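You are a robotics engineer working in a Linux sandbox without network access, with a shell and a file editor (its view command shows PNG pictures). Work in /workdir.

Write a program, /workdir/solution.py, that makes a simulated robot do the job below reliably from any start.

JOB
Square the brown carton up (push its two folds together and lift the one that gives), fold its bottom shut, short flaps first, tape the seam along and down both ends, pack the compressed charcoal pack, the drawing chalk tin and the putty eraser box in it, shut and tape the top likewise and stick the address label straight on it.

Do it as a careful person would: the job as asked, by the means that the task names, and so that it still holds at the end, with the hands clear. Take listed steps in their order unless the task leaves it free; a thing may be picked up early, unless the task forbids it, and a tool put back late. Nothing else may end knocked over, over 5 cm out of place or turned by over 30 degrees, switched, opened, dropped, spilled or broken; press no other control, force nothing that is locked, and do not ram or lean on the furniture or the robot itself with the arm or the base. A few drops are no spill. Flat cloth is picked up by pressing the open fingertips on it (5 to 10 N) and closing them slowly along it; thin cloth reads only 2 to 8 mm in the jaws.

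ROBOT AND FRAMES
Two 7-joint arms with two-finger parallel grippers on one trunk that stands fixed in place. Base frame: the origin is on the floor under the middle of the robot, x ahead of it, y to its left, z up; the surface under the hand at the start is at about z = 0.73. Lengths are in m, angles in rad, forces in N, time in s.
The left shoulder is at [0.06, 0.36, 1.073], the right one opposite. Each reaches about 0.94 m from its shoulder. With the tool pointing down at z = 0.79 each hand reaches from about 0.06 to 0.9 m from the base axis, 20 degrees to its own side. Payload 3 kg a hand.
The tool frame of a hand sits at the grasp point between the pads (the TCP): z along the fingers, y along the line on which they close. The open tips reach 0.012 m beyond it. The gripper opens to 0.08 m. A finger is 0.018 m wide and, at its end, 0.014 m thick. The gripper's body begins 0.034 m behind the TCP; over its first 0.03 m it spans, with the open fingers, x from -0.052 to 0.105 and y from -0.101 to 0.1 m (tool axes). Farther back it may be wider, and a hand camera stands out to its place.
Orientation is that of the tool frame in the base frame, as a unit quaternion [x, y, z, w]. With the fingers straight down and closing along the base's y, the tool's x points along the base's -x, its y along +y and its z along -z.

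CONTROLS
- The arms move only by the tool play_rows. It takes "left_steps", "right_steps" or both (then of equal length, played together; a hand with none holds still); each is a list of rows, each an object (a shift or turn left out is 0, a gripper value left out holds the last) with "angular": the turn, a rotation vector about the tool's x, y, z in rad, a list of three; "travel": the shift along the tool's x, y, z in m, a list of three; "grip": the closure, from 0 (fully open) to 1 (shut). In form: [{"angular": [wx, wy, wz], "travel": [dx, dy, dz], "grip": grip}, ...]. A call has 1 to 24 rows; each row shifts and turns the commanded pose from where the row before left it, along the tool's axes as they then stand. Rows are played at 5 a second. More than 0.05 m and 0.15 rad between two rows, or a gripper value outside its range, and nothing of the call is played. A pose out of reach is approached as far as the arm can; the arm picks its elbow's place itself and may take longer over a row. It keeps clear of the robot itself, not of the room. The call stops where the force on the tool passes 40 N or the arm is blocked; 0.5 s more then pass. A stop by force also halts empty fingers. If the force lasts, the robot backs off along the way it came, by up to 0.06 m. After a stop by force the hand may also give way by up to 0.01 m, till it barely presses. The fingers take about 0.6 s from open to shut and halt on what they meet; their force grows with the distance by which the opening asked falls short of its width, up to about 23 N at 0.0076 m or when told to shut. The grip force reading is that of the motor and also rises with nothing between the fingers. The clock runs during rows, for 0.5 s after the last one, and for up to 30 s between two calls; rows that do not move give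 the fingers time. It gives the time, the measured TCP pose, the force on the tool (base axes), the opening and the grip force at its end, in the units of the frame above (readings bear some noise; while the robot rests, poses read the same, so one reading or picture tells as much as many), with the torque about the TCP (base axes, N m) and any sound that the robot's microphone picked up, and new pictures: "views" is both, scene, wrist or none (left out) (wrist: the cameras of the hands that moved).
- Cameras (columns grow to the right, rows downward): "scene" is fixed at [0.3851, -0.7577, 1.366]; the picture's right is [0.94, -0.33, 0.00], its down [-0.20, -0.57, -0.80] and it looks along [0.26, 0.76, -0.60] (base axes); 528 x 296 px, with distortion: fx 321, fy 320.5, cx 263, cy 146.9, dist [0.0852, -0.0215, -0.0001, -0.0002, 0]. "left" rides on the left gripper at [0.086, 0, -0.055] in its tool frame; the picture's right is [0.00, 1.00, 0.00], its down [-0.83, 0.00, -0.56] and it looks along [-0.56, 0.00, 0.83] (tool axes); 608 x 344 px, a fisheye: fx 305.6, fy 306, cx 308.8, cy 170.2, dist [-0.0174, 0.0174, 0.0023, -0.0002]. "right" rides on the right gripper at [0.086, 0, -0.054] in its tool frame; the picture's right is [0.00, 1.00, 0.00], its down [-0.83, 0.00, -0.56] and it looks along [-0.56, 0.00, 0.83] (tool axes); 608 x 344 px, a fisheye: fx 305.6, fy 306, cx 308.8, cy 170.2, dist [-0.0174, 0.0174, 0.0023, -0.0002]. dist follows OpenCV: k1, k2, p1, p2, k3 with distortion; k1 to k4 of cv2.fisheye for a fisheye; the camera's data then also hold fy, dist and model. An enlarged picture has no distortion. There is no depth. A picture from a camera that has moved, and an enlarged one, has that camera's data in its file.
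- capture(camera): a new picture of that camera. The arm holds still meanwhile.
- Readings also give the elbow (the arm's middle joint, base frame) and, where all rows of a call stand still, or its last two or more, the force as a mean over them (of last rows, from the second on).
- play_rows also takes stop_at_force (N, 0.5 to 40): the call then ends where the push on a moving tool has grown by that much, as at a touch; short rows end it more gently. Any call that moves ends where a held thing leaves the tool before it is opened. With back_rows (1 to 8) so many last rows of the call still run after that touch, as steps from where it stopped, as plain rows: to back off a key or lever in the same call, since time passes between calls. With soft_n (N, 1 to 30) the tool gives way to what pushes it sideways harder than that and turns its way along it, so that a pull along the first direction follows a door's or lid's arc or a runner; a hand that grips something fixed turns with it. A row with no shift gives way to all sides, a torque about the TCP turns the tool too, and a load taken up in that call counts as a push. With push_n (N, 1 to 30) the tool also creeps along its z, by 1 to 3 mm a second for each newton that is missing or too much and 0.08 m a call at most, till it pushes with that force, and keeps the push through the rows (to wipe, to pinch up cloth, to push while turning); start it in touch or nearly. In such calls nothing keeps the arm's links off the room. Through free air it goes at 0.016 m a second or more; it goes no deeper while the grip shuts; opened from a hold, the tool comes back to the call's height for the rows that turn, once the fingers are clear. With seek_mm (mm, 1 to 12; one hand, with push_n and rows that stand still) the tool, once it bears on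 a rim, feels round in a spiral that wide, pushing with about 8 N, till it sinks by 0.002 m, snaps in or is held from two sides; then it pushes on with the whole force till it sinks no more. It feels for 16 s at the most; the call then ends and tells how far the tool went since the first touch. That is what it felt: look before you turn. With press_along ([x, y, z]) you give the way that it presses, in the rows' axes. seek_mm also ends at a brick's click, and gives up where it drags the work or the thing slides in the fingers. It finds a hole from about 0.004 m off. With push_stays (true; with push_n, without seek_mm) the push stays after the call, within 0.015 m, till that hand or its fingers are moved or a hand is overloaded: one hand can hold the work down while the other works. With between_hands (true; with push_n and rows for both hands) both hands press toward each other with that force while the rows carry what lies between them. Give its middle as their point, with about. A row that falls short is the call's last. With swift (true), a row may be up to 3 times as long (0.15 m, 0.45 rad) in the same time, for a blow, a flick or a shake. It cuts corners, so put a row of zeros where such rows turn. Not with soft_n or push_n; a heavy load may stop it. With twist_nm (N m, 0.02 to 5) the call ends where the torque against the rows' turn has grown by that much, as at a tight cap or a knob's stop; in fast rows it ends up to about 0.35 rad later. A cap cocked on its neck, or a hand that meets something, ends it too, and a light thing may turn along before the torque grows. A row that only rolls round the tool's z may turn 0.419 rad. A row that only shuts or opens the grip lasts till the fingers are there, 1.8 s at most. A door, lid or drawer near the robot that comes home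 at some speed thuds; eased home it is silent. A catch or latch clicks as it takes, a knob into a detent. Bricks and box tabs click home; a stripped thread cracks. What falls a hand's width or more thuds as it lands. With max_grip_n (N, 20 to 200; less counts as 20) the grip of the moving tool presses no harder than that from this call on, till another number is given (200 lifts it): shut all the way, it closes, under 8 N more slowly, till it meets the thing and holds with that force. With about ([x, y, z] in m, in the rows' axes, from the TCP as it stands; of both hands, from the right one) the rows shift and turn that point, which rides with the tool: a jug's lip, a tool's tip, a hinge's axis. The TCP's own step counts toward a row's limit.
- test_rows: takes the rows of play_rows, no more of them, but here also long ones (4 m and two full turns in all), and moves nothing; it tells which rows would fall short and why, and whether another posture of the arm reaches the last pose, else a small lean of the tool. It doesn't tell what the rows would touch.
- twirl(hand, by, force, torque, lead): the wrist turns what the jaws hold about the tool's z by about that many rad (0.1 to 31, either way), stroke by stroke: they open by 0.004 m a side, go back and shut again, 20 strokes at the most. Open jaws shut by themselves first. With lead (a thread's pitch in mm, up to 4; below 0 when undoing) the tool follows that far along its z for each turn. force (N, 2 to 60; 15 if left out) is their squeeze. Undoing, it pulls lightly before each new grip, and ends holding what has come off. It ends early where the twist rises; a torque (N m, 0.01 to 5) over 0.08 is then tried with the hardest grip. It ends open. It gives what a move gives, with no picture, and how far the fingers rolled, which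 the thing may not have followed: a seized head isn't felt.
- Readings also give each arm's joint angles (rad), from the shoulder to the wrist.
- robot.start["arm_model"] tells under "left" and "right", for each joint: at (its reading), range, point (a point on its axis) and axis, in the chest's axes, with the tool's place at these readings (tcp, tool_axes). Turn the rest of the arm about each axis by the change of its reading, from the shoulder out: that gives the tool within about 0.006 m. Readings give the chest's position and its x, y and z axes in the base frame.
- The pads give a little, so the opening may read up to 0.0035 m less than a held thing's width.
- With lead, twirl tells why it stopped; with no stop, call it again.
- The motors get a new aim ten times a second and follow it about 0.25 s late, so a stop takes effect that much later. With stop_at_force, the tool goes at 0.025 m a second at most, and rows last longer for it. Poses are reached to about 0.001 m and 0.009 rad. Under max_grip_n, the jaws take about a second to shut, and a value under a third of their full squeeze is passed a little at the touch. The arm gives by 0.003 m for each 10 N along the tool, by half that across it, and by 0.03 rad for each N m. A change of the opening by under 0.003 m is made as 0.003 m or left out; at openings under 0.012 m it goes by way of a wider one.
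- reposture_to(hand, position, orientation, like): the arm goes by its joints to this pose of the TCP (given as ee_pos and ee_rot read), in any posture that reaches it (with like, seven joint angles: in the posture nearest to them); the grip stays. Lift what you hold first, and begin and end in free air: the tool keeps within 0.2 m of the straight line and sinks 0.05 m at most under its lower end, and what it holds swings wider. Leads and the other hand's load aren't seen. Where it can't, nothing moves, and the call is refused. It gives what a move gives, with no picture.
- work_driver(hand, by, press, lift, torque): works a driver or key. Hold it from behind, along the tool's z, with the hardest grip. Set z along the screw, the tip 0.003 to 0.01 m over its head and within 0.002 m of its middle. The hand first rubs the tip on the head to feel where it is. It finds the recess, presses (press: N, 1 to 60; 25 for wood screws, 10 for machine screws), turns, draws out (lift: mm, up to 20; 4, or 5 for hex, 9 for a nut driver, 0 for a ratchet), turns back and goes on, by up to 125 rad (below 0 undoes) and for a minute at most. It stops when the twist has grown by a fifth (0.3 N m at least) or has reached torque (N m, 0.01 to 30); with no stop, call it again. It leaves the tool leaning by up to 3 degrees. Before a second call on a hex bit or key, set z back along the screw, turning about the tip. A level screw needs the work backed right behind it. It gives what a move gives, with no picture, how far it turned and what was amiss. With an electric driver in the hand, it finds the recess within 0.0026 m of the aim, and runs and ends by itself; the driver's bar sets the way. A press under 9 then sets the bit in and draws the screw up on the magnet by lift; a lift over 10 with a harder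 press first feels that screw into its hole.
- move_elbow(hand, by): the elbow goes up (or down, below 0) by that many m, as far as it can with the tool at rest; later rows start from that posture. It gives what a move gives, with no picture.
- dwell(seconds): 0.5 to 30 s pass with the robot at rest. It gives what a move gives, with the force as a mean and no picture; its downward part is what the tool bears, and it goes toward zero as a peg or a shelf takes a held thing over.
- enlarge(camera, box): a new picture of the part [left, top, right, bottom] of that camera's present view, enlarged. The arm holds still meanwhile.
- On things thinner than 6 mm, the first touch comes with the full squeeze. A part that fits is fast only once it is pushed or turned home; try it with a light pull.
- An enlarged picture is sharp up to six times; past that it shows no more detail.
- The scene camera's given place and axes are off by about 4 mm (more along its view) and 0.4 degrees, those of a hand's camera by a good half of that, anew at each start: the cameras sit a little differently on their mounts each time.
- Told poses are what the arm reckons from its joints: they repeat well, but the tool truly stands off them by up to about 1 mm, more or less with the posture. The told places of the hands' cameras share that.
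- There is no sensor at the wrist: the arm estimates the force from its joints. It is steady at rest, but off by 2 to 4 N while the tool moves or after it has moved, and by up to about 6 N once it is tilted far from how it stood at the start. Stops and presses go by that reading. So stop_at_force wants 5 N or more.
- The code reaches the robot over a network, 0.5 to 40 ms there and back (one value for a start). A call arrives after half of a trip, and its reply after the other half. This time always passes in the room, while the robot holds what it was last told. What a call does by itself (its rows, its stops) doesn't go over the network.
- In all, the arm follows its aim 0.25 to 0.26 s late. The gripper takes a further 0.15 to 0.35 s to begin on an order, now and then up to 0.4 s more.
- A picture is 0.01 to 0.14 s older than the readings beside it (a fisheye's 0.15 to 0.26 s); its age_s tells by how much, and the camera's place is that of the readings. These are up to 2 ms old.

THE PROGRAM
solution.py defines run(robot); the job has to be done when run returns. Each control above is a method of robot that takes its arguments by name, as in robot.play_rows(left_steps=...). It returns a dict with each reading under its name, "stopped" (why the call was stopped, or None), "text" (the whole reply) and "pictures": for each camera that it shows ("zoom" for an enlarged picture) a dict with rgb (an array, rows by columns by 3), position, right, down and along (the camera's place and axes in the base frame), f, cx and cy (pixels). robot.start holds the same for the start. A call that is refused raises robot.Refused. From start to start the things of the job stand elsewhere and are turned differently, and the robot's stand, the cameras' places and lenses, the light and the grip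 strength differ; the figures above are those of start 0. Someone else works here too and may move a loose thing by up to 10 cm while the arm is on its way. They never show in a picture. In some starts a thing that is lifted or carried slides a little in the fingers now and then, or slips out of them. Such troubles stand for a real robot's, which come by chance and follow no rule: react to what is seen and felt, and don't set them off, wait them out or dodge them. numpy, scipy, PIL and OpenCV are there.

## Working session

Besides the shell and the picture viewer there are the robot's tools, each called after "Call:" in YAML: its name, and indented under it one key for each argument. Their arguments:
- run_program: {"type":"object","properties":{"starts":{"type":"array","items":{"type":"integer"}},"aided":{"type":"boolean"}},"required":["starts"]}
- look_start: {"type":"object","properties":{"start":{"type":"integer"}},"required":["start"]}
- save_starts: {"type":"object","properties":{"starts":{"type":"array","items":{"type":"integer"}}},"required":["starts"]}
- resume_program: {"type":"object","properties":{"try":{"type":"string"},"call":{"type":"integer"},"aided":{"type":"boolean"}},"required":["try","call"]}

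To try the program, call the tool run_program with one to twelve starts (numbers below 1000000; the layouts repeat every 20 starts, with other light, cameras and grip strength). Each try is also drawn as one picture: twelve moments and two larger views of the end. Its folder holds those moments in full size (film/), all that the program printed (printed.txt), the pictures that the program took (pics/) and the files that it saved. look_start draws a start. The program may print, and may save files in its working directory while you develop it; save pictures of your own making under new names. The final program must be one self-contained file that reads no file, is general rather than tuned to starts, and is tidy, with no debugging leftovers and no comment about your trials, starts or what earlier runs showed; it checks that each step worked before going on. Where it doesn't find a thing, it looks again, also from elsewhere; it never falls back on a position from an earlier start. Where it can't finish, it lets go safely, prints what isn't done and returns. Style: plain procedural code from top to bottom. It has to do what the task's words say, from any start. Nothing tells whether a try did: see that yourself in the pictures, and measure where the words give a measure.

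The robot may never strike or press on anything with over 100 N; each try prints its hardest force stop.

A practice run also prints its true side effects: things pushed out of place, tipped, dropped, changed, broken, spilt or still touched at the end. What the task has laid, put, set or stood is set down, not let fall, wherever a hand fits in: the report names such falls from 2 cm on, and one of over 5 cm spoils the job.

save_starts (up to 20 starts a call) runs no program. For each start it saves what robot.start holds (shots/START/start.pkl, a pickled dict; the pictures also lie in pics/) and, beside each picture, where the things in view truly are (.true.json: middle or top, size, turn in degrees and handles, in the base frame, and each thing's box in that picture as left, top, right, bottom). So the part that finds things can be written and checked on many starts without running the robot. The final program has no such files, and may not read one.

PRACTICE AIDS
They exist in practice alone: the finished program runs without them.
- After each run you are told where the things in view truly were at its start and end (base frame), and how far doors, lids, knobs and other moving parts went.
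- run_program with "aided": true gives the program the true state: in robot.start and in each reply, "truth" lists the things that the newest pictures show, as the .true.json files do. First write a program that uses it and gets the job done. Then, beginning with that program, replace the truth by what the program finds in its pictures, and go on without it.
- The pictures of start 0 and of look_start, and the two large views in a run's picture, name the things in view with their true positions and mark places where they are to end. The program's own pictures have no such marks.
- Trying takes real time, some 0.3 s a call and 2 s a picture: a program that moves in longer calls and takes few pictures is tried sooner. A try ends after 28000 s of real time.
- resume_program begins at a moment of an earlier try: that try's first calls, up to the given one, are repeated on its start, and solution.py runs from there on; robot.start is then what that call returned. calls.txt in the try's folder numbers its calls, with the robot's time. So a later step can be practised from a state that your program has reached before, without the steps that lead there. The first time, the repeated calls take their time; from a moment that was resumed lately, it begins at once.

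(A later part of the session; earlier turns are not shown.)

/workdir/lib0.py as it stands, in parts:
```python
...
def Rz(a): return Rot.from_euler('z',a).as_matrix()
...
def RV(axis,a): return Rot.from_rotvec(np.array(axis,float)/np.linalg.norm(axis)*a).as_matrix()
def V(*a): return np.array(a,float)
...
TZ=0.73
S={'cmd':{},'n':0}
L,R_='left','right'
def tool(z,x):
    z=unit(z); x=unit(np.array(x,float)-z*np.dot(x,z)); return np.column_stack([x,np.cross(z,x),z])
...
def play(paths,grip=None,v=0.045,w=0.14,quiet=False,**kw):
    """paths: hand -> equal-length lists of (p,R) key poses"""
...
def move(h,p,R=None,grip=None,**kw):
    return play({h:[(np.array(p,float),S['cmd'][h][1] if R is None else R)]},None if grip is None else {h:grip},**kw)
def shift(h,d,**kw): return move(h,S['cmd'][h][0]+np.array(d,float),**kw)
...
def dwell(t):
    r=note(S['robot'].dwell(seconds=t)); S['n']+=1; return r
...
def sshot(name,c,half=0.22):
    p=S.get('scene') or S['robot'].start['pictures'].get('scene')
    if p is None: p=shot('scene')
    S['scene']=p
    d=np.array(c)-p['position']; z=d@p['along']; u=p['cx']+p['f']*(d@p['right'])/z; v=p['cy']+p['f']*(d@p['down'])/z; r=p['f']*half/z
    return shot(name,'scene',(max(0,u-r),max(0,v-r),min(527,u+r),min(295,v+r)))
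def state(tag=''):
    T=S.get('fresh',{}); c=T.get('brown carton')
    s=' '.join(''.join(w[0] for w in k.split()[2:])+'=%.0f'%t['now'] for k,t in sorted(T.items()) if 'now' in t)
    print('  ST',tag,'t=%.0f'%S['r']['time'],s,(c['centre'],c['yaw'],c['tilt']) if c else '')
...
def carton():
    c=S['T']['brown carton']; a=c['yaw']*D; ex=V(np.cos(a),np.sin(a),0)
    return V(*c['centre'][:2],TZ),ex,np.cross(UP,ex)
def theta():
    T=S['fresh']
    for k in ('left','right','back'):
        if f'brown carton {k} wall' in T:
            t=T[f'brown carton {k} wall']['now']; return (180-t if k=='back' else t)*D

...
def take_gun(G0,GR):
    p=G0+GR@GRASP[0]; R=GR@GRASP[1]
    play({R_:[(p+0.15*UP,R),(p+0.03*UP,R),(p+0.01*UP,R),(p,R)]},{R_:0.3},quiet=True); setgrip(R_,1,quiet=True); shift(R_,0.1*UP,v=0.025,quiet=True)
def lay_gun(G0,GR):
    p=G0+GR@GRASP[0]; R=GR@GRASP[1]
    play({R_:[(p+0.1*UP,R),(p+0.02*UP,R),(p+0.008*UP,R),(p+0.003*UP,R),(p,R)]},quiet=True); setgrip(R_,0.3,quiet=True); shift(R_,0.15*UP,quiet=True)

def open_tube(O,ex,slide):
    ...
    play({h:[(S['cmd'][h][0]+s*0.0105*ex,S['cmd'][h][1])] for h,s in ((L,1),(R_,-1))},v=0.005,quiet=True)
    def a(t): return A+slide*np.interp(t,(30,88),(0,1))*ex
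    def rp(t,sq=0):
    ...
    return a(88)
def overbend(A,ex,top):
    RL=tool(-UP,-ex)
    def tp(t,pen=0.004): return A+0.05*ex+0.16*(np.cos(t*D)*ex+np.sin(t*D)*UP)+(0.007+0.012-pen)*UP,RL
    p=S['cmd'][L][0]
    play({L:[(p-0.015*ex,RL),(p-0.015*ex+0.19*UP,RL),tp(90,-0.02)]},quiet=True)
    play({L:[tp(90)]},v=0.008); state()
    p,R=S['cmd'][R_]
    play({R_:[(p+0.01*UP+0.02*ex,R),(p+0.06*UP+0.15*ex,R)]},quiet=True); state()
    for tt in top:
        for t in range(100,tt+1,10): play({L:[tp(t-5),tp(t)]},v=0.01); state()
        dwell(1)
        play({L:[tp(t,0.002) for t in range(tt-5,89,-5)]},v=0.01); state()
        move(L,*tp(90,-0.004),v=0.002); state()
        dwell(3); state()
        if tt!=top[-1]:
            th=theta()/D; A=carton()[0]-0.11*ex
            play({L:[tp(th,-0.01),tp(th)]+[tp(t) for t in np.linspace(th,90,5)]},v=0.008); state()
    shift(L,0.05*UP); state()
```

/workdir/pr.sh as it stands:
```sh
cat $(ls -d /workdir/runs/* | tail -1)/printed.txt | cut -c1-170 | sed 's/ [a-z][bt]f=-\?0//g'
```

Call:
run_program:
  starts: [14]
  aided: true

```text
start 14: the program ran to its end; ended at 58 s after 31 calls; force stops 0; side effects: none; picture: runs/019_start14/film.png
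truly, at the start (base frame, m): brown carton middle [0.643, -0.105, 0.732], turned -90.0 degrees; compressed charcoal pack middle [0.626, 0.267, 0.76], turned -90.0 degrees; brown carton inside top [0.603, -0.105, 0.813], turned -90.0 degrees; drawing chalk tin middle [0.536, 0.282, 0.759], turned -90.0 degrees; putty eraser box middle [0.546, 0.167, 0.765], turned 0.0 degrees; address label middle [0.76, 0.14, 0.805], turned -90.0 degrees; order board middle [0.581, 0.237, 0.746], turned -90.0 degrees; brown carton front bottom flap middle [0.557, -0.105, 0.732], turned to 0.0 degrees (shut 90.0, open 0.0); brown carton left bottom flap middle [0.561, -0.075, 0.738], turned to 0.0 degrees (shut 90.0, open 0.0); brown carton left wall middle [0.643, -0.075, 0.738], turned to 2.0 degrees (shut 90.0, open 0.0); brown carton back bottom flap middle [0.557, -0.265, 0.741], turned to 0.0 degrees (shut 90.0, open 0.0); brown carton back wall middle [0.643, -0.265, 0.741], turned to 178.0 degrees (shut 90.0, open 0.0); brown carton right bottom flap middle [0.561, -0.295, 0.735], turned to -0.0 degrees (shut 90.0, open 0.0); brown carton right wall middle [0.643, -0.295, 0.735], turned to 2.0 degrees (shut 90.0, open 0.0); brown carton left top flap middle [0.725, -0.075, 0.738], turned to 0.0 degrees (shut 90.0, open 0.0); brown carton front top flap middle [0.729, -0.105, 0.732], turned to 0.0 degrees (shut 90.0, open 0.0)
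truly, at the end (base frame, m): brown carton middle [0.647, -0.213, 0.732], turned -88.0 degrees; compressed charcoal pack middle [0.626, 0.267, 0.76], turned -90.0 degrees; brown carton inside top [0.607, -0.214, 0.813], turned -88.0 degrees; drawing chalk tin middle [0.536, 0.282, 0.759], turned -90.0 degrees; putty eraser box middle [0.546, 0.167, 0.765], turned 0.0 degrees; address label middle [0.76, 0.14, 0.805], turned -90.0 degrees; brown carton back wall middle [0.647, -0.216, 0.895], turned to 91.2 degrees (shut 90.0, open 0.0); brown carton back top flap middle [0.733, -0.214, 0.895], turned to 0.0 degrees (shut 90.0, open 0.0); brown carton back bottom flap middle [0.561, -0.219, 0.895], turned to 0.0 degrees (shut 90.0, open 0.0); brown carton left wall middle [0.644, -0.103, 0.814], turned to 88.8 degrees (shut 90.0, open 0.0); red tape gun middle [0.674, -0.496, 0.759], turned 10.0 degrees; brown carton left top flap middle [0.726, -0.101, 0.814], turned to -0.0 degrees (shut 90.0, open 0.0); brown carton left bottom flap middle [0.561, -0.105, 0.814], turned to -0.0 degrees (shut 90.0, open 0.0); brown carton right wall middle [0.65, -0.327, 0.814], turned to 88.8 degrees (shut 90.0, open 0.0); brown carton right bottom flap middle [0.568, -0.329, 0.813], turned to 0.0 degrees (shut 90.0, open 0.0); brown carton right top flap middle [0.732, -0.324, 0.813], turned to -0.0 degrees (shut 90.0, open 0.0)
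truly, parts that move: brown carton front bottom flap turns from 90 (shut) to 0 (open) degrees: 0 at the start, 0 to 0.1 on the way, 0.1 at the end; brown carton left bottom flap turns from 90 (shut) to 0 (open) degrees: 0 at the start, 0 to 0 on the way, -0 at the end; brown carton left wall turns from 90 (shut) to 0 (open) degrees: 2 at the start, 2 to 135 on the way, 88.8 at the end; brown carton back bottom flap turns from 90 (shut) to 0 (open) degrees: 0 at the start, 0 to 0 on the way, 0 at the end; brown carton back wall turns from 90 (shut) to 0 (open) degrees: 178 at the start, 45 to 178 on the way, 91.2 at the end; brown carton right bottom flap turns from 90 (shut) to 0 (open) degrees: -0 at the start, -0 to -0 on the way, 0 at the end; brown carton right wall turns from 90 (shut) to 0 (open) degrees: 2 at the start, 2 to 132.1 on the way, 88.8 at the end; brown carton left top flap turns from 90 (shut) to 0 (open) degrees: 0 at the start, 0 to 0 on the way, -0 at the end
 ST  t=25 bbf=0 btf=0 bw=48 fbf=0 ftf=0 lbf=0 ltf=0 lw=132 rw=132 ([0.645, -0.197, 0.732], -90.0, 0)
#17 l [ 0.6432 -0.1352  0.9094] err [ 0.2 -0.2  2.4] 0.003 F [-0.2, 0.8, 5.7] op 0.048
  ST  t=30 bbf=0 btf=0 bw=89 fbf=0 lbf=-0 ltf=-0 lw=91 rbf=0 rw=91 ([0.645, -0.198, 0.732], -90.0, 0)
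#18 l [ 0.6423 -0.1351  0.9129] err [-0.7 -0.1 -0.1] 0.003 F [0.9, -0.4, 0.9] op 0.048
  ST  t=32 bbf=0 btf=0 bw=102 lbf=-0 ltf=-0 lw=78 rbf=0 rtf=-0 rw=78 ([0.645, -0.198, 0.732], -90.0, 0)
  ST  t=35 bbf=0 btf=0 bw=104 lbf=-0 ltf=-0 lw=76 rbf=0 rtf=-0 rw=76 ([0.645, -0.198, 0.732], -90.0, 0)
#20 l [ 0.6447 -0.1393  0.9095] err [-0.3 -1.3  4.5] 0.004 F [-0.2, -0.8, 6.0] op 0.048
  ST  t=39 bbf=0 btf=0 bw=90 ftf=0 lbf=-0 ltf=-0 lw=90 rbf=0 rw=90 ([0.645, -0.198, 0.732], -90.0, 0)
#21 l [ 0.6446 -0.1111  0.9074] err [-0.4 -0.9  4.8] 0.004 F [-1.8, -0.1, 7.0] op 0.048
  ST  t=40 bbf=0 btf=0 bw=80 fbf=0 ftf=0 lbf=-0 ltf=-0 lw=100 rw=100 ([0.645, -0.198, 0.732], -90.0, 0)
#22 l [ 0.6446 -0.0828  0.8998] err [-0.4  0.5  4.4] 0.004 F [-1.5, 2.3, 9.0] op 0.048
  ST  t=42 bbf=0 btf=0 bw=70 fbf=0 ftf=0 lbf=-0 ltf=-0 lw=110 rw=110 ([0.645, -0.198, 0.732], -90.0, 0)
#23 l [ 0.6448 -0.0571  0.8848] err [-0.2  0.9  1.2] 0.003 F [-0.5, 1.0, 2.4] op 0.048
  ST  t=43 bbf=0 btf=0 bw=58 fbf=0 ftf=0 lbf=-0 ltf=-0 lw=122 rw=122 ([0.646, -0.203, 0.732], -90.0, 0)
#24 l [ 0.6449 -0.0354  0.8683] err [-0.1 -0.2  0.7] 0.004 F [0.6, -1.2, 0.9] op 0.048
  ST  t=44 bbf=0 btf=0 bw=48 fbf=0 ftf=0 lbf=-0 ltf=-0 lw=132 rw=132 ([0.646, -0.203, 0.732], -90.0, 0)
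#25 l [ 0.6444 -0.0155  0.8492] err [-0.6 -0.1  1.4] 0.003 F [1.7, -0.4, 1.4] op 0.048
  ST  t=46 bbf=0 btf=0 bw=45 fbf=0 ftf=0 lbf=-0 ltf=-0 lw=135 ([0.647, -0.209, 0.754], -89.0, 12)
#27 l [ 0.645  -0.1385  0.9096] err [ 0.  -0.5  2.6] 0.002 F [3.3, 0.4, 3.9] op 0.048
  ST  t=52 bbf=0 btf=0 bw=89 lbf=-0 ltf=-0 lw=91 rbf=0 rtf=-0 rw=91 ([0.647, -0.213, 0.732], -89.0, 0)
#28 l [ 0.6444 -0.1374  0.9128] err [-0.6  0.6 -0.2] 0.003 F [1.3, -0.9, 1.0] op 0.048
  ST  t=53 bbf=0 btf=0 bw=91 lbf=-0 ltf=-0 lw=89 rbf=0 rtf=-0 rw=89 ([0.647, -0.213, 0.732], -88.0, 0)
  ST  t=57 bbf=0 btf=0 bw=91 lbf=-0 ltf=-0 lw=89 rbf=0 rtf=-0 rw=89 ([0.647, -0.213, 0.732], -88.0, 0)
#30 l [ 0.6451 -0.1373  0.9626] err [ 0.1  0.7 -0.4] 0.003 F [1.8, 0.0, -0.1] op 0.048
  ST  t=58 bbf=0 btf=0 bw=91 lbf=-0 ltf=-0 lw=89 rbf=0 rtf=-0 rw=89 ([0.647, -0.213, 0.732], -88.0, 0)
  ST  t=58 bbf=0 btf=0 bw=91 lbf=-0 ltf=-0 lw=89 rbf=0 rtf=-0 rw=89 ([0.647, -0.213, 0.732], -88.0, 0)
```

```bash
cd /workdir; sh pr.sh
```

```text
  ST  t=10 bw=154 lw=26 rw=26 ([0.643, -0.103, 0.735], -90.0, 2)
#7 r [ 0.643 -0.325  0.898] err [ 0.  -2.9  2.1] 0.008 F [-0.8, -5.7, 4.3] op 0.048
#7 l [ 0.6463 -0.0285  0.7477] err [3.3 3.5 4.2] 0.036 F [1.5, 10.5, 7.6] op 0.048
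  ST  t=13 bw=97 lw=83 rw=83 ([0.645, -0.184, 0.732], -91.0, 0)
#8 r [ 0.6426 -0.3177  0.8625] err [-0.4  0.3  4.5] 0.008 F [-2.0, -2.9, 9.2] op 0.048
  ST  t=14 bw=89 lw=91 rw=91 ([0.644, -0.197, 0.732], -90.0, 0)
#10 l [ 0.6429 -0.1352  0.9096] err [-0.1 -0.2  4.6] 0.003 F [-0.9, -0.3, 8.0] op 0.048
  ST  t=18 bw=89 lw=91 rw=91 ([0.644, -0.197, 0.732], -90.0, 0)
  ST  t=20 bw=89 lw=91 rw=91 ([0.644, -0.197, 0.732], -90.0, 0)
#12 l [ 0.643  -0.1077  0.9065] err [ 0.  -0.5  3.9] 0.003 F [0.0, 0.1, 6.6] op 0.048
  ST  t=21 bw=79 lw=101 rw=101 ([0.644, -0.197, 0.732], -90.0, 0)
#13 l [ 0.6427 -0.0807  0.8987] err [-0.3 -0.4  3.3] 0.004 F [-1.3, 0.2, 6.9] op 0.048
  ST  t=22 bw=69 lw=111 rw=111 ([0.644, -0.197, 0.732], -90.0, 0)
#14 l [ 0.6431 -0.0547  0.8856] err [0.1 0.3 2. ] 0.004 F [0.0, 1.2, 5.0] op 0.048
  ST  t=24 bw=58 lw=122 rw=122 ([0.645, -0.197, 0.732], -90.0, 0)
#15 l [ 0.6429 -0.032   0.8682] err [-0.1  0.2  0.6] 0.004 F [1.1, -0.1, 1.9] op 0.048
  ST  t=25 bw=48 lw=132 rw=132 ([0.645, -0.197, 0.732], -90.0, 0)
#17 l [ 0.6432 -0.1352  0.9094] err [ 0.2 -0.2  2.4] 0.003 F [-0.2, 0.8, 5.7] op 0.048
  ST  t=30 bw=89 lw=91 rw=91 ([0.645, -0.198, 0.732], -90.0, 0)
#18 l [ 0.6423 -0.1351  0.9129] err [-0.7 -0.1 -0.1] 0.003 F [0.9, -0.4, 0.9] op 0.048
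  ST  t=32 bw=102 lw=78 rw=78 ([0.645, -0.198, 0.732], -90.0, 0)
  ST  t=35 bw=104 lw=76 rw=76 ([0.645, -0.198, 0.732], -90.0, 0)
#20 l [ 0.6447 -0.1393  0.9095] err [-0.3 -1.3  4.5] 0.004 F [-0.2, -0.8, 6.0] op 0.048
  ST  t=39 bw=90 lw=90 rw=90 ([0.645, -0.198, 0.732], -90.0, 0)
#21 l [ 0.6446 -0.1111  0.9074] err [-0.4 -0.9  4.8] 0.004 F [-1.8, -0.1, 7.0] op 0.048
  ST  t=40 bw=80 lw=100 rw=100 ([0.645, -0.198, 0.732], -90.0, 0)
#22 l [ 0.6446 -0.0828  0.8998] err [-0.4  0.5  4.4] 0.004 F [-1.5, 2.3, 9.0] op 0.048
  ST  t=42 bw=70 lw=110 rw=110 ([0.645, -0.198, 0.732], -90.0, 0)
#23 l [ 0.6448 -0.0571  0.8848] err [-0.2  0.9  1.2] 0.003 F [-0.5, 1.0, 2.4] op 0.048
  ST  t=43 bw=58 lw=122 rw=122 ([0.646, -0.203, 0.732], -90.0, 0)
#24 l [ 0.6449 -0.0354  0.8683] err [-0.1 -0.2  0.7] 0.004 F [0.6, -1.2, 0.9] op 0.048
  ST  t=44 bw=48 lw=132 rw=132 ([0.646, -0.203, 0.732], -90.0, 0)
#25 l [ 0.6444 -0.0155  0.8492] err [-0.6 -0.1  1.4] 0.003 F [1.7, -0.4, 1.4] op 0.048
  ST  t=46 bw=45 lw=135 ([0.647, -0.209, 0.754], -89.0, 12)
#27 l [ 0.645  -0.1385  0.9096] err [ 0.  -0.5  2.6] 0.002 F [3.3, 0.4, 3.9] op 0.048
  ST  t=52 bw=89 lw=91 rw=91 ([0.647, -0.213, 0.732], -89.0, 0)
#28 l [ 0.6444 -0.1374  0.9128] err [-0.6  0.6 -0.2] 0.003 F [1.3, -0.9, 1.0] op 0.048
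  ST  t=53 bw=91 lw=89 rw=89 ([0.647, -0.213, 0.732], -88.0, 0)
  ST  t=57 bw=91 lw=89 rw=89 ([0.647, -0.213, 0.732], -88.0, 0)
#30 l [ 0.6451 -0.1373  0.9626] err [ 0.1  0.7 -0.4] 0.003 F [1.8, 0.0, -0.1] op 0.048
  ST  t=58 bw=91 lw=89 rw=89 ([0.647, -0.213, 0.732], -88.0, 0)
  ST  t=58 bw=91 lw=89 rw=89 ([0.647, -0.213, 0.732], -88.0, 0)
```

```bash
cd /workdir
python3 - <<'E'
s=open('lib0.py').read()
s=s[:s.index('def overbend')]
s+='''
def overbend(A,ex,top,hold=5):
    RL=tool(-UP,-ex); RR=tool(-UP,ex)
    def tp(t,pen=0.004,at=0.195): return A+at*ex+0.16*(np.cos(t*D)*ex+np.sin(t*D)*UP)+(0.007+0.012-pen)*UP,(RR if at>0.11 else RL)
    p=S['cmd'][L][0]
    play({L:[(p-0.015*ex,RL),(p-0.015*ex+0.19*UP,RL),tp(90,-0.02,0.03)]},quiet=True)
    play({L:[tp(90,0.004,0.03)]},v=0.008,quiet=True)
    p,R=S['cmd'][R_]
    play({R_:[(p+0.01*UP+0.012*ex,R),(p+0.065*UP+0.012*ex,R),tp(90,-0.012)]},quiet=True)
    play({R_:[tp(90)]},v=0.008); state()
    p=S['cmd'][L][0]
    play({L:[(p+0.03*UP,RL),(p+0.1*UP-0.2*ex,RL)]},quiet=True)
    for tt in top:
        play({R_:[tp(t) for t in range(95,tt+1,5)]},v=0.01); state()
        dwell(hold); state()
        play({R_:[tp(t,0.003) for t in range(tt-5,89,-5)]},v=0.01,quiet=True)
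        move(R_,*tp(90,-0.004),v=0.002,quiet=True)
        dwell(2); state('rest')
        if tt!=top[-1]:
            th=theta()/D; A=carton()[0]-0.11*ex
            play({R_:[tp(th,-0.01),tp(th)]+[tp(t) for t in np.linspace(th,90,5)]},v=0.008,quiet=True)
    shift(R_,0.05*UP,quiet=True)
def squeezer(h,c,axis,half,roll,cone=20*D):
    """hand pose with the fingertips on a wall; axis points from the left hand to the right one"""
    inw=axis if h==L else -axis; up=RV(-axis,roll)@UP
    R=tool(inw*np.cos(cone)-up*np.sin(cone),up)
    return c-inw*half-R@V(0.009,0,0.012),R
def roll_box(c0,c1,axis,half,r0,r1,high):
    both=lambda seq:{h:[squeezer(h,c,axis,hf,r*D) for c,hf,r in seq] for h in (L,R_)}
    play(both([(c0+0.15*UP,half+0.05,r0),(c0,half+0.03,r0)]),{L:0.4,R_:0.4}); state()
    play(both([(c0,half-0.004,r0)]),v=0.008); state()
    a=V(*c0[:2],TZ+high); b=V(*c1[:2],TZ+high)
    play(both([(a,half-0.004,r0)]),v=0.02); state()
    play(both([(a+(b-a)*k/12,half-0.004,r0+(r1-r0)*k/12) for k in range(1,13)])); state()
    play(both([(c1+0.01*UP,half-0.004,r1)]),v=0.02,quiet=True)
    play(both([(c1,half-0.004,r1)]),v=0.004); state()
    play(both([(c1,half+0.01,r1)]),v=0.004,quiet=True)
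    play(both([(c1+0.01*UP,half+0.04,r1),(c1+0.15*UP,half+0.08,r1)]),quiet=True); state()
'''
open('lib0.py','w').write(s)
E
cat > e1.py <<'E'
def job():
    G0,GR=V(0.674,-0.496,TZ)+Rz(10*D)@V(0,-0.0047,0),Rz(10*D)
    take_gun(G0,GR); lay_gun(G0+V(-0.05,-0.2,0),GR)
    O,ex,ez=carton()
    A=open_tube(O,ex,0.09)
    overbend(A,ex,[120,135],15)
    O,ex,ez=carton()
    c=O+0.0835*UP+0.16*np.cos(theta())/2*ex
    roll_box(c,V(0.6,-0.2,TZ+0.127),ex,0.1135,-45,45,0.17)
    sshot('s',V(0.6,-0.2,0.85),0.3); state()
E
cat lib0.py e1.py > solution.py
```

```text
(no output)
```

Call:
run_program:
  starts: [14]
  aided: true

```text
start 14: the program ran to its end; ended at 109 s after 40 calls; force stops 0; side effects: none; picture: runs/020_start14/film.png
truly, at the start (base frame, m): brown carton middle [0.643, -0.105, 0.732], turned -90.0 degrees; compressed charcoal pack middle [0.626, 0.267, 0.76], turned -90.0 degrees; brown carton inside top [0.603, -0.105, 0.813], turned -90.0 degrees; drawing chalk tin middle [0.536, 0.282, 0.759], turned -90.0 degrees; putty eraser box middle [0.546, 0.167, 0.765], turned 0.0 degrees; address label middle [0.76, 0.14, 0.805], turned -90.0 degrees; order board middle [0.581, 0.237, 0.746], turned -90.0 degrees; brown carton front bottom flap middle [0.557, -0.105, 0.732], turned to 0.0 degrees (shut 90.0, open 0.0); brown carton left bottom flap middle [0.561, -0.075, 0.738], turned to 0.0 degrees (shut 90.0, open 0.0); brown carton left wall middle [0.643, -0.075, 0.738], turned to 2.0 degrees (shut 90.0, open 0.0); brown carton back bottom flap middle [0.557, -0.265, 0.741], turned to 0.0 degrees (shut 90.0, open 0.0); brown carton back wall middle [0.643, -0.265, 0.741], turned to 178.0 degrees (shut 90.0, open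 0.0); brown carton right bottom flap middle [0.561, -0.295, 0.735], turned to -0.0 degrees (shut 90.0, open 0.0); brown carton right wall middle [0.643, -0.295, 0.735], turned to 2.0 degrees (shut 90.0, open 0.0); brown carton left top flap middle [0.725, -0.075, 0.738], turned to 0.0 degrees (shut 90.0, open 0.0); brown carton front top flap middle [0.729, -0.105, 0.732], turned to 0.0 degrees (shut 90.0, open 0.0)
truly, at the end (base frame, m): brown carton middle [0.655, -0.025, 0.732], turned -93.0 degrees; compressed charcoal pack middle [0.626, 0.267, 0.76], turned -90.0 degrees; brown carton inside top [0.615, -0.023, 0.813], turned -93.0 degrees; drawing chalk tin middle [0.536, 0.282, 0.759], turned -90.0 degrees; putty eraser box middle [0.532, 0.173, 0.765], turned -4.0 degrees; address label middle [0.76, 0.14, 0.805], turned -90.0 degrees; brown carton left bottom flap middle [0.574, 0.016, 0.765], turned to 0.8 degrees (shut 90.0, open 0.0); brown carton left wall middle [0.657, 0.012, 0.766], turned to 22.2 degrees (shut 90.0, open 0.0); brown carton left top flap middle [0.739, 0.007, 0.765], turned to 1.1 degrees (shut 90.0, open 0.0); brown carton front bottom flap middle [0.569, -0.02, 0.732], turned to 0.0 degrees (shut 90.0, open 0.0); brown carton back bottom flap middle [0.561, -0.168, 0.796], turned to -0.3 degrees (shut 90.0, open 0.0); brown carton back wall middle [0.647, -0.172, 0.796], turned to 157.8 degrees (shut 90.0, open 0.0); brown carton front top flap middle [0.741, -0.029, 0.732], turned to 0.0 degrees (shut 90.0, open 0.0); brown carton back top flap middle [0.733, -0.177, 0.796], turned to 0.0 degrees (shut 90.0, open 0.0); brown carton right bottom flap middle [0.563, -0.204, 0.763], turned to 1.3 degrees (shut 90.0, open 0.0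); brown carton right wall middle [0.645, -0.209, 0.762], turned to 22.2 degrees (shut 90.0, open 0.0)
truly, parts that move: brown carton front bottom flap turns from 90 (shut) to 0 (open) degrees: 0 at the start, 0 to 0.2 on the way, 0 at the end; brown carton left bottom flap turns from 90 (shut) to 0 (open) degrees: 0 at the start, 0 to 0.8 on the way, 0.8 at the end; brown carton left wall turns from 90 (shut) to 0 (open) degrees: 2 at the start, 2 to 121.6 on the way, 22.2 at the end; brown carton back bottom flap turns from 90 (shut) to 0 (open) degrees: 0 at the start, -0.3 to 0 on the way, -0.3 at the end; brown carton back wall turns from 90 (shut) to 0 (open) degrees: 178 at the start, 58.4 to 178 on the way, 157.8 at the end; brown carton right bottom flap turns from 90 (shut) to 0 (open) degrees: -0 at the start, -0 to 1.4 on the way, 1.3 at the end; brown carton right wall turns from 90 (shut) to 0 (open) degrees: 2 at the start, 2 to 121.6 on the way, 22.2 at the end; brown carton left top flap turns from 90 (shut) to 0 (open) degrees: 0 at the start, -0.1 to 1.4 on the way, 1.1 at the end
rtf=-0 rw=91 ([0.645, -0.196, 0.732], -90.0, 0)
#20 r [ 0.6428 -0.1996  0.8858] err [-0.2  0.4  2.2] 0.003 F [-1.3, 3.2, 7.1] op 0.048
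  ST  t=37 bbf=0 btf=0 bw=59 fbf=0 ftf=0 lbf=0 lw=121 rbf=0 rtf=-0 rw=121 ([0.646, -0.197, 0.732], -90.0, 0)
  ST  t=52 bbf=0 btf=0 bw=58 fbf=0 ftf=0 lbf=-0 lw=122 rbf=0 rtf=-0 rw=122 ([0.646, -0.198, 0.732], -90.0, 0)
  ST rest t=59 bbf=0 btf=0 bw=109 fbf=0 lbf=-0 ltf=-0 lw=71 rbf=0 rtf=-0 rw=71 ([0.646, -0.198, 0.732], -90.0, 0)
#26 r [ 0.6446 -0.1694  0.8582] err [-1.4  0.5  0.1] 0.002 F [-0.6, 2.5, 2.7] op 0.048
  ST  t=67 bbf=0 btf=0 bw=137 fbf=0 ftf=0 lbf=-0 lw=43 rbf=0 rtf=-0 rw=43 ([0.65, -0.06, 0.732], -92.0, 0)
  ST  t=83 bbf=0 btf=0 bw=137 fbf=0 ftf=0 lbf=-0 lw=43 rbf=0 rtf=-0 rw=43 ([0.65, -0.06, 0.732], -92.0, 0)
  ST rest t=91 bbf=0 btf=0 bw=137 lbf=-0 ltf=-0 lw=43 rbf=0 rtf=-0 rw=43 ([0.65, -0.06, 0.732], -92.0, 0)
#32 l [0.657  0.038  0.8098] err [ 0.5 -0.9 -0.6] 0.009 F [1.6, 0.6, 2.1] op 0.048
#32 r [ 0.6443 -0.2758  0.8106] err [-1.2  0.8  0.2] 0.009 F [-3.0, 0.0, 3.6] op 0.048
  ST  t=97 btf=0 bw=166 fbf=0 ftf=0 lbf=1 ltf=-0 lw=14 rbf=0 rtf=-0 rw=14 ([0.654, -0.024, 0.733], -93.0, 0)
#33 l [0.6568 0.0072 0.8124] err [1.5 2.3 2. ] 0.029 F [3.1, 7.6, 9.3] op 0.048
#33 r [ 0.6444 -0.2544  0.8099] err [ -2.3 -11.8  -0.5] 0.039 F [-7.3, -18.8, 4.8] op 0.0476
  ST  t=99 bbf=-0 btf=0 bw=166 ftf=0 lbf=1 ltf=0 lw=14 rbf=1 rtf=-0 rw=14 ([0.655, -0.024, 0.732], -93.0, 0)
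#34 l [0.6556 0.0044 0.8972] err [ 0.3 -0.5  0.3] 0.002 F [1.6, 0.4, 0.3] op 0.048
#34 r [ 0.646  -0.2422  0.8971] err [-0.7  0.4  0.2] 0.002 F [-2.4, 0.9, 1.4] op 0.048
  ST  t=101 bbf=-0 btf=0 bw=151 fbf=0 lbf=1 ltf=1 lw=29 rbf=1 rtf=-0 rw=29 ([0.655, -0.025, 0.732], -93.0, 0)
#35 l [ 0.6016 -0.0766  0.8968] err [ 0.4 -0.5 -0.1] 0.005 F [1.3, 0.0, 0.7] op 0.048
#35 r [ 0.5914 -0.3238  0.8961] err [-1.2 -0.1 -0.8] 0.003 F [-1.9, -0.1, 2.9] op 0.048
  ST  t=104 bbf=-0 btf=0 bw=151 fbf=0 lbf=1 ltf=1 lw=29 rbf=1 rtf=-0 rw=29 ([0.655, -0.025, 0.732], -93.0, 0)
#37 l [ 0.6015 -0.077   0.8532] err [ 0.3 -0.9 -0.7] 0.005 F [1.0, 0.5, 2.1] op 0.048
#37 r [ 0.592  -0.3232  0.8536] err [-0.6  0.5 -0.3] 0.004 F [-3.6, 0.9, 3.4] op 0.048
  ST  t=106 bbf=-0 btf=0 bw=159 fbf=0 ftf=0 lbf=1 ltf=1 lw=21 rbf=1 rw=21 ([0.655, -0.025, 0.732], -93.0, 0)
  ST  t=109 bbf=-0 btf=0 bw=158 fbf=0 ftf=0 lbf=1 ltf=1 lw=22 rbf=1 rw=22 ([0.655, -0.025, 0.732], -93.0, 0)
  ST  t=109 bbf=-0 btf=0 bw=158 fbf=0 ftf=0 lbf=1 ltf=1 lw=22 rbf=1 rw=22 ([0.655, -0.025, 0.732], -93.0, 0)
```

```bash
cd /workdir; sh pr.sh | head -20
```

```text
  ST  t=22 bw=154 lw=26 rw=26 ([0.644, -0.104, 0.735], -90.0, 2)
#13 r [ 0.6425 -0.3251  0.8982] err [-0.5 -3.   2.3] 0.007 F [-1.3, -4.6, 7.9] op 0.048
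#13 l [ 0.6455 -0.0292  0.747 ] err [2.5 2.8 3.5] 0.028 F [2.0, 8.0, 6.0] op 0.048
  ST  t=24 bw=96 lw=84 rw=84 ([0.646, -0.187, 0.732], -90.0, 0)
#14 r [ 0.6433 -0.3189  0.8623] err [ 0.3 -0.9  4.3] 0.007 F [-4.8, -1.0, 11.7] op 0.048
  ST  t=25 bw=89 lw=91 rw=91 ([0.645, -0.196, 0.732], -90.0, 0)
#18 r [ 0.6422 -0.2801  0.9094] err [-0.8 -0.1  4.4] 0.002 F [-1.6, 1.5, 9.2] op 0.048
  ST  t=31 bw=89 lw=91 rw=91 ([0.645, -0.196, 0.732], -90.0, 0)
#20 r [ 0.6428 -0.1996  0.8858] err [-0.2  0.4  2.2] 0.003 F [-1.3, 3.2, 7.1] op 0.048
  ST  t=37 bw=59 lw=121 rw=121 ([0.646, -0.197, 0.732], -90.0, 0)
  ST  t=52 bw=58 lw=122 rw=122 ([0.646, -0.198, 0.732], -90.0, 0)
  ST rest t=59 bw=109 lw=71 rw=71 ([0.646, -0.198, 0.732], -90.0, 0)
#26 r [ 0.6446 -0.1694  0.8582] err [-1.4  0.5  0.1] 0.002 F [-0.6, 2.5, 2.7] op 0.048
  ST  t=67 bw=137 lw=43 rw=43 ([0.65, -0.06, 0.732], -92.0, 0)
  ST  t=83 bw=137 lw=43 rw=43 ([0.65, -0.06, 0.732], -92.0, 0)
  ST rest t=91 bw=137 lw=43 rw=43 ([0.65, -0.06, 0.732], -92.0, 0)
#32 l [0.657  0.038  0.8098] err [ 0.5 -0.9 -0.6] 0.009 F [1.6, 0.6, 2.1] op 0.048
#32 r [ 0.6443 -0.2758  0.8106] err [-1.2  0.8  0.2] 0.009 F [-3.0, 0.0, 3.6] op 0.048
  ST  t=97 bw=166 lbf=1 lw=14 rw=14 ([0.654, -0.024, 0.733], -93.0, 0)
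#33 l [0.6568 0.0072 0.8124] err [1.5 2.3 2. ] 0.029 F [3.1, 7.6, 9.3] op 0.048
```

```bash
cd /workdir; sed -i 's/overbend(A,ex,\[120,135\],15)/overbend(A,ex,[135],8)/' e1.py; cat lib0.py e1.py > solution.py
```

```text
(no output)
```

Call:
run_program:
  starts: [14]
  aided: true

```text
start 14: the program ran to its end; ended at 25 s after 15 calls; force stops 1, the hardest at 40 N; side effects: parcel right is still touched; parcel left is still touched; picture: runs/021_start14/film.png
truly, at the start (base frame, m): brown carton middle [0.643, -0.105, 0.732], turned -90.0 degrees; compressed charcoal pack middle [0.626, 0.267, 0.76], turned -90.0 degrees; brown carton inside top [0.603, -0.105, 0.813], turned -90.0 degrees; drawing chalk tin middle [0.536, 0.282, 0.759], turned -90.0 degrees; putty eraser box middle [0.546, 0.167, 0.765], turned 0.0 degrees; address label middle [0.76, 0.14, 0.805], turned -90.0 degrees; order board middle [0.581, 0.237, 0.746], turned -90.0 degrees; brown carton front bottom flap middle [0.557, -0.105, 0.732], turned to 0.0 degrees (shut 90.0, open 0.0); brown carton left bottom flap middle [0.561, -0.075, 0.738], turned to 0.0 degrees (shut 90.0, open 0.0); brown carton left wall middle [0.643, -0.075, 0.738], turned to 2.0 degrees (shut 90.0, open 0.0); brown carton back bottom flap middle [0.557, -0.265, 0.741], turned to 0.0 degrees (shut 90.0, open 0.0); brown carton back wall middle [0.643, -0.265, 0.741], turned to 178.0 degrees (shut 90.0, open 0.0); brown carton right bottom flap middle [0.561, -0.295, 0.735], turned to -0.0 degrees (shut 90.0, open 0.0); brown carton right wall middle [0.643, -0.295, 0.735], turned to 2.0 degrees (shut 90.0, open 0.0); brown carton left top flap middle [0.725, -0.075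, 0.738], turned to 0.0 degrees (shut 90.0, open 0.0); brown carton front top flap middle [0.729, -0.105, 0.732], turned to 0.0 degrees (shut 90.0, open 0.0)
truly, at the end (base frame, m): brown carton middle [0.645, -0.188, 0.732], turned -90.0 degrees; compressed charcoal pack middle [0.626, 0.267, 0.76], turned -90.0 degrees; brown carton inside top [0.606, -0.188, 0.814], turned -90.0 degrees; drawing chalk tin middle [0.536, 0.282, 0.759], turned -90.0 degrees; putty eraser box middle [0.546, 0.167, 0.765], turned 0.0 degrees; address label middle [0.76, 0.14, 0.805], turned -90.0 degrees; brown carton right wall middle [0.645, -0.306, 0.813], turned to 85.3 degrees (shut 90.0, open 0.0); brown carton left wall middle [0.646, -0.083, 0.814], turned to 85.3 degrees (shut 90.0, open 0.0); brown carton right bottom flap middle [0.563, -0.306, 0.813], turned to -0.0 degrees (shut 90.0, open 0.0); brown carton right top flap middle [0.728, -0.306, 0.813], turned to -0.0 degrees (shut 90.0, open 0.0); brown carton left bottom flap middle [0.563, -0.082, 0.814], turned to 0.0 degrees (shut 90.0, open 0.0); brown carton left top flap middle [0.728, -0.083, 0.814], turned to -0.0 degrees (shut 90.0, open 0.0); brown carton back wall middle [0.645, -0.201, 0.895], turned to 94.7 degrees (shut 90.0, open 0.0); brown carton back bottom flap middle [0.559, -0.201, 0.895], turned to 0.0 degrees (shut 90.0, open 0.0); brown carton back top flap middle [0.732, -0.201, 0.895], turned to -0.0 degrees (shut 90.0, open 0.0); brown carton front bottom flap middle [0.559, -0.188, 0.732], turned to 0.3 degrees (shut 90.0, open 0.0)
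truly, parts that move: brown carton front bottom flap turns from 90 (shut) to 0 (open) degrees: 0 at the start, 0 to 0.3 on the way, 0.3 at the end; brown carton left bottom flap turns from 90 (shut) to 0 (open) degrees: 0 at the start, 0 to 0 on the way, 0 at the end; brown carton left wall turns from 90 (shut) to 0 (open) degrees: 2 at the start, 2 to 85.3 on the way, 85.3 at the end; brown carton back bottom flap turns from 90 (shut) to 0 (open) degrees: 0 at the start, 0 to 0 on the way, 0 at the end; brown carton back wall turns from 90 (shut) to 0 (open) degrees: 178 at the start, 94.7 to 178 on the way, 94.7 at the end; brown carton right bottom flap turns from 90 (shut) to 0 (open) degrees: -0 at the start, -0 to -0 on the way, -0 at the end; brown carton right wall turns from 90 (shut) to 0 (open) degrees: 2 at the start, 2 to 85.3 on the way, 85.3 at the end; brown carton left top flap turns from 90 (shut) to 0 (open) degrees: 0 at the start, 0 to 0 on the way, -0 at the end
  ST  t=22 bbf=0 bw=154 fbf=0 ftf=0 lbf=0 ltf=-0 lw=26 rbf=-0 rtf=-0 rw=26 ([0.644, -0.104, 0.735], -90.0, 2)
#13 r [ 0.6426 -0.3254  0.8982] err [-0.4 -3.3  2.3] 0.008 F [-1.1, -6.2, 6.2] op 0.048
#13 l [ 0.6455 -0.0285  0.7469] err [2.5 3.5 3.4] 0.028 F [1.9, 8.5, 7.2] op 0.048
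  ST  t=24 bbf=0 btf=-0 bw=97 fbf=0 lbf=0 ltf=-0 lw=83 rbf=-0 rtf=-0 rw=83 ([0.645, -0.185, 0.732], -91.0, 0)
STOPPED stopped in row 3 (right hand): the force on the tool passed its limit at 40 N (the readings are from after the stop); the commanded pose is now the measured one
    right [ 0.6432 -0.3239  0.8873] aim [ 0.643 -0.318  0.858] F [0.7, -0.6, 0.5] M [-0.15, 0.12, 0.38] [-0.108, 0.368, 0.173, 2.091, -0.099, 0.688, -1.438]
  ST halt t=25 bbf=0 btf=-0 bw=95 fbf=0 lbf=0 ltf=-0 lw=85 rbf=-0 rtf=-0 rw=85 ([0.645, -0.188, 0.732], -90.0, 0)
```

```bash
cd /workdir; python3 - <<'E'
s=open('lib0.py').read()
a=s.index("    def a(t): return A+slide"); b=s.index("def overbend")
s=s[:a]+'''    def a(t): return A+slide*np.interp(t,(30,90),(0,1))*ex
    def rp(t,sq=0,deep=0.006,lean=0):
        R=tool(-UP*np.cos(lean*D)-ex*np.sin(lean*D),ex)
        edge=a(t)+0.22*ex+0.16*(np.cos(t*D)*ex+np.sin(t*D)*UP)+(0.0035*np.sin(t*D)-sq)*ex+(0.007*np.sin(t*D)**2-deep)*UP
        return edge-R@V(-0.009,0,0.012),R
    def lp(t,sq=0): return a(t)+(sq+min(-0.009,0.058/np.tan(t*D)-0.0035/np.sin(t*D)-0.052))*ex+0.0135*UP,RL
    play({R_:[rp(12,0.012),rp(20,0.005),rp(30)],L:[lp(12,0.011),lp(20,0.005),lp(30)]},v=0.01,quiet=True); state()
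    ts=(40,50,55,60,70,80,90)
    play({R_:[rp(t,0,0.006+0.006*np.sin(t*D)**2,np.interp(t,(60,90),(0,12))) for t in ts],L:[lp(t) for t in ts]},v=0.015); state()
    play({R_:[rp(90,0,0.038,12),rp(90,0,0.050,4)]},v=0.008); state()
    return a(90)
'''+s[b:]
open('lib0.py','w').write(s)
E
cat lib0.py e1.py > solution.py
```

```text
(no output)
```

Call:
run_program:
  starts: [14]
  aided: true

```text
start 14: the program ran to its end; ended at 72 s after 34 calls; force stops 0; side effects: none; picture: runs/022_start14/film.png
truly, at the start (base frame, m): brown carton middle [0.643, -0.105, 0.732], turned -90.0 degrees; compressed charcoal pack middle [0.626, 0.267, 0.76], turned -90.0 degrees; brown carton inside top [0.603, -0.105, 0.813], turned -90.0 degrees; drawing chalk tin middle [0.536, 0.282, 0.759], turned -90.0 degrees; putty eraser box middle [0.546, 0.167, 0.765], turned 0.0 degrees; address label middle [0.76, 0.14, 0.805], turned -90.0 degrees; order board middle [0.581, 0.237, 0.746], turned -90.0 degrees; brown carton front bottom flap middle [0.557, -0.105, 0.732], turned to 0.0 degrees (shut 90.0, open 0.0); brown carton left bottom flap middle [0.561, -0.075, 0.738], turned to 0.0 degrees (shut 90.0, open 0.0); brown carton left wall middle [0.643, -0.075, 0.738], turned to 2.0 degrees (shut 90.0, open 0.0); brown carton back bottom flap middle [0.557, -0.265, 0.741], turned to 0.0 degrees (shut 90.0, open 0.0); brown carton back wall middle [0.643, -0.265, 0.741], turned to 178.0 degrees (shut 90.0, open 0.0); brown carton right bottom flap middle [0.561, -0.295, 0.735], turned to -0.0 degrees (shut 90.0, open 0.0); brown carton right wall middle [0.643, -0.295, 0.735], turned to 2.0 degrees (shut 90.0, open 0.0); brown carton left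 top flap middle [0.725, -0.075, 0.738], turned to 0.0 degrees (shut 90.0, open 0.0); brown carton front top flap middle [0.729, -0.105, 0.732], turned to 0.0 degrees (shut 90.0, open 0.0)
truly, at the end (base frame, m): brown carton middle [0.652, -0.048, 0.732], turned -92.0 degrees; compressed charcoal pack middle [0.626, 0.267, 0.76], turned -90.0 degrees; brown carton inside top [0.612, -0.046, 0.814], turned -92.0 degrees; drawing chalk tin middle [0.536, 0.282, 0.759], turned -90.0 degrees; putty eraser box middle [0.546, 0.167, 0.765], turned 0.0 degrees; address label middle [0.76, 0.14, 0.805], turned -90.0 degrees; brown carton left bottom flap middle [0.57, -0.011, 0.758], turned to 0.9 degrees (shut 90.0, open 0.0); brown carton left wall middle [0.653, -0.014, 0.759], turned to 17.0 degrees (shut 90.0, open 0.0); brown carton front bottom flap middle [0.565, -0.045, 0.732], turned to -0.0 degrees (shut 90.0, open 0.0); brown carton left top flap middle [0.735, -0.017, 0.759], turned to 0.0 degrees (shut 90.0, open 0.0); brown carton back bottom flap middle [0.56, -0.198, 0.783], turned to -0.0 degrees (shut 90.0, open 0.0); brown carton right bottom flap middle [0.562, -0.232, 0.756], turned to 0.9 degrees (shut 90.0, open 0.0); brown carton right wall middle [0.645, -0.235, 0.755], turned to 17.0 degrees (shut 90.0, open 0.0); brown carton back wall middle [0.646, -0.201, 0.783], turned to 163.0 degrees (shut 90.0, open 0.0); brown carton front top flap middle [0.738, -0.051, 0.732], turned to 0.1 degrees (shut 90.0, open 0.0); brown carton right top flap middle [0.727, -0.238, 0.755], turned to -0.0 degrees (shut 90.0, open 0.0)
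truly, parts that move: brown carton front bottom flap turns from 90 (shut) to 0 (open) degrees: 0 at the start, 0 to 0.1 on the way, -0 at the end; brown carton left bottom flap turns from 90 (shut) to 0 (open) degrees: 0 at the start, 0 to 0.9 on the way, 0.9 at the end; brown carton left wall turns from 90 (shut) to 0 (open) degrees: 2 at the start, 2 to 88.4 on the way, 17 at the end; brown carton back bottom flap turns from 90 (shut) to 0 (open) degrees: 0 at the start, 0 to 0 on the way, -0 at the end; brown carton back wall turns from 90 (shut) to 0 (open) degrees: 178 at the start, 91.6 to 178 on the way, 163 at the end; brown carton right bottom flap turns from 90 (shut) to 0 (open) degrees: -0 at the start, -0 to 0.9 on the way, 0.9 at the end; brown carton right wall turns from 90 (shut) to 0 (open) degrees: 2 at the start, 2 to 88.4 on the way, 17 at the end; brown carton left top flap turns from 90 (shut) to 0 (open) degrees: 0 at the start, 0 to 0 on the way, 0 at the end
0 rw=72 ([0.644, -0.184, 0.751], -90.0, 10)
#14 r [ 0.6425 -0.3198  0.8581] err [-0.5 -1.5 -0.2] 0.002 F [-1.9, -1.4, 3.1] op 0.048
  ST  t=26 bbf=0 btf=0 bw=92 fbf=0 lbf=0 ltf=0 lw=88 rbf=-0 rtf=-0 rw=88 ([0.644, -0.191, 0.732], -90.0, 0)
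#18 r [ 0.6425 -0.2804  0.9051] err [-0.5 -0.4  0.1] 0.007 F [-0.3, -1.1, 2.3] op 0.048
  ST  t=32 bbf=-0 btf=-0 bw=155 fbf=0 lbf=0 ltf=0 lw=25 rbf=-0 rtf=-0 rw=25 ([0.644, -0.081, 0.732], -90.0, 0)
#20 r [ 0.6423 -0.1676  0.858 ] err [-0.7 -0.7 -0.1] 0.007 F [-1.6, 0.6, 2.1] op 0.048
  ST  t=38 bbf=-0 btf=-0 bw=155 fbf=0 lbf=0 ltf=0 lw=25 rbf=-0 rtf=-0 rw=25 ([0.644, -0.081, 0.732], -90.0, 0)
  ST  t=46 bbf=-0 btf=-0 bw=155 fbf=0 lbf=0 ltf=0 lw=25 rbf=-0 rtf=-0 rw=25 ([0.644, -0.081, 0.732], -90.0, 0)
  ST rest t=54 bbf=-0 btf=-0 bw=155 fbf=0 lbf=0 ltf=0 lw=25 rbf=-0 rtf=-0 rw=25 ([0.644, -0.081, 0.732], -90.0, 0)
#26 l [0.6467 0.0047 0.81  ] err [-0.4  0.2 -0.4] 0.005 F [1.0, 0.4, 0.9] op 0.048
#26 r [ 0.6464 -0.3121  0.8094] err [-0.7 -0.9 -1. ] 0.006 F [-0.9, 0.6, 0.7] op 0.048
  ST  t=61 bbf=-0 btf=-0 bw=167 ftf=0 lbf=0 ltf=0 lw=13 rbf=-0 rtf=-0 rw=13 ([0.646, -0.066, 0.732], -91.0, 0)
#27 l [ 0.6484 -0.0255  0.813 ] err [1.3 4.  2.6] 0.029 F [1.4, 7.0, 8.3] op 0.048
#27 r [ 0.646  -0.2841  0.8103] err [-1.1 -6.9 -0.1] 0.025 F [-4.5, -7.5, 1.1] op 0.048
  ST  t=62 bbf=-0 btf=-0 bw=167 fbf=-0 lbf=1 ltf=0 lw=13 rbf=1 rtf=-0 rw=13 ([0.651, -0.053, 0.732], -92.0, 0)
#28 l [ 0.6472 -0.0289  0.8969] err [ 0.1  0.6 -0. ] 0.002 F [1.5, 0.0, -0.7] op 0.048
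#28 r [ 0.6464 -0.2776  0.8966] err [-0.7 -0.4 -0.3] 0.004 F [-3.6, -0.6, 0.3] op 0.048
  ST  t=64 bbf=-0 btf=-0 bw=163 fbf=-0 lbf=1 ltf=0 lw=17 rbf=1 rtf=-0 rw=17 ([0.652, -0.048, 0.732], -92.0, 0)
#29 l [ 0.5972 -0.0755  0.8968] err [ 0.3  0.6 -0.1] 0.003 F [1.0, 1.2, 1.0] op 0.048
#29 r [ 0.5959 -0.3242  0.8965] err [-1.  -0.3 -0.4] 0.004 F [-3.4, 1.1, 2.6] op 0.048
  ST  t=67 bbf=-0 btf=-0 bw=163 fbf=-0 lbf=1 ltf=0 lw=17 rbf=1 rtf=-0 rw=17 ([0.652, -0.048, 0.732], -92.0, 0)
#31 l [ 0.5961 -0.0759  0.8539] err [-0.8  0.2 -0. ] 0.002 F [1.4, -0.1, 0.5] op 0.048
#31 r [ 0.5963 -0.3244  0.8537] err [-0.6 -0.5 -0.2] 0.003 F [-1.8, 0.2, 2.7] op 0.048
  ST  t=69 bbf=-0 bw=163 fbf=-0 ftf=0 lbf=1 ltf=0 lw=17 rbf=1 rtf=-0 rw=17 ([0.652, -0.048, 0.732], -92.0, 0)
  ST  t=72 bbf=-0 bw=163 fbf=-0 ftf=0 lbf=1 ltf=0 lw=17 rbf=1 rtf=-0 rw=17 ([0.652, -0.048, 0.732], -92.0, 0)
  ST  t=72 bbf=-0 bw=163 fbf=-0 ftf=0 lbf=1 ltf=0 lw=17 rbf=1 rtf=-0 rw=17 ([0.652, -0.048, 0.732], -92.0, 0)
```

```bash
cd /workdir; sh pr.sh | head -14
```

```text
  ST  t=22 bw=155 lw=25 rw=25 ([0.644, -0.104, 0.735], -90.0, 2)
#13 r [ 0.6423 -0.3213  0.895 ] err [-0.7 -1.5  0.1] 0.002 F [-0.8, -0.7, 3.2] op 0.048
#13 l [ 0.6432 -0.0282  0.7434] err [ 0.2  1.3 -0.1] 0.008 F [0.0, 3.7, 2.3] op 0.048
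  ST  t=24 bw=108 lw=72 rw=72 ([0.644, -0.184, 0.751], -90.0, 10)
#14 r [ 0.6425 -0.3198  0.8581] err [-0.5 -1.5 -0.2] 0.002 F [-1.9, -1.4, 3.1] op 0.048
  ST  t=26 bw=92 lw=88 rw=88 ([0.644, -0.191, 0.732], -90.0, 0)
#18 r [ 0.6425 -0.2804  0.9051] err [-0.5 -0.4  0.1] 0.007 F [-0.3, -1.1, 2.3] op 0.048
  ST  t=32 bw=155 lw=25 rw=25 ([0.644, -0.081, 0.732], -90.0, 0)
#20 r [ 0.6423 -0.1676  0.858 ] err [-0.7 -0.7 -0.1] 0.007 F [-1.6, 0.6, 2.1] op 0.048
  ST  t=38 bw=155 lw=25 rw=25 ([0.644, -0.081, 0.732], -90.0, 0)
  ST  t=46 bw=155 lw=25 rw=25 ([0.644, -0.081, 0.732], -90.0, 0)
  ST rest t=54 bw=155 lw=25 rw=25 ([0.644, -0.081, 0.732], -90.0, 0)
#26 l [0.6467 0.0047 0.81  ] err [-0.4  0.2 -0.4] 0.005 F [1.0, 0.4, 0.9] op 0.048
#26 r [ 0.6464 -0.3121  0.8094] err [-0.7 -0.9 -1. ] 0.006 F [-0.9, 0.6, 0.7] op 0.048
```

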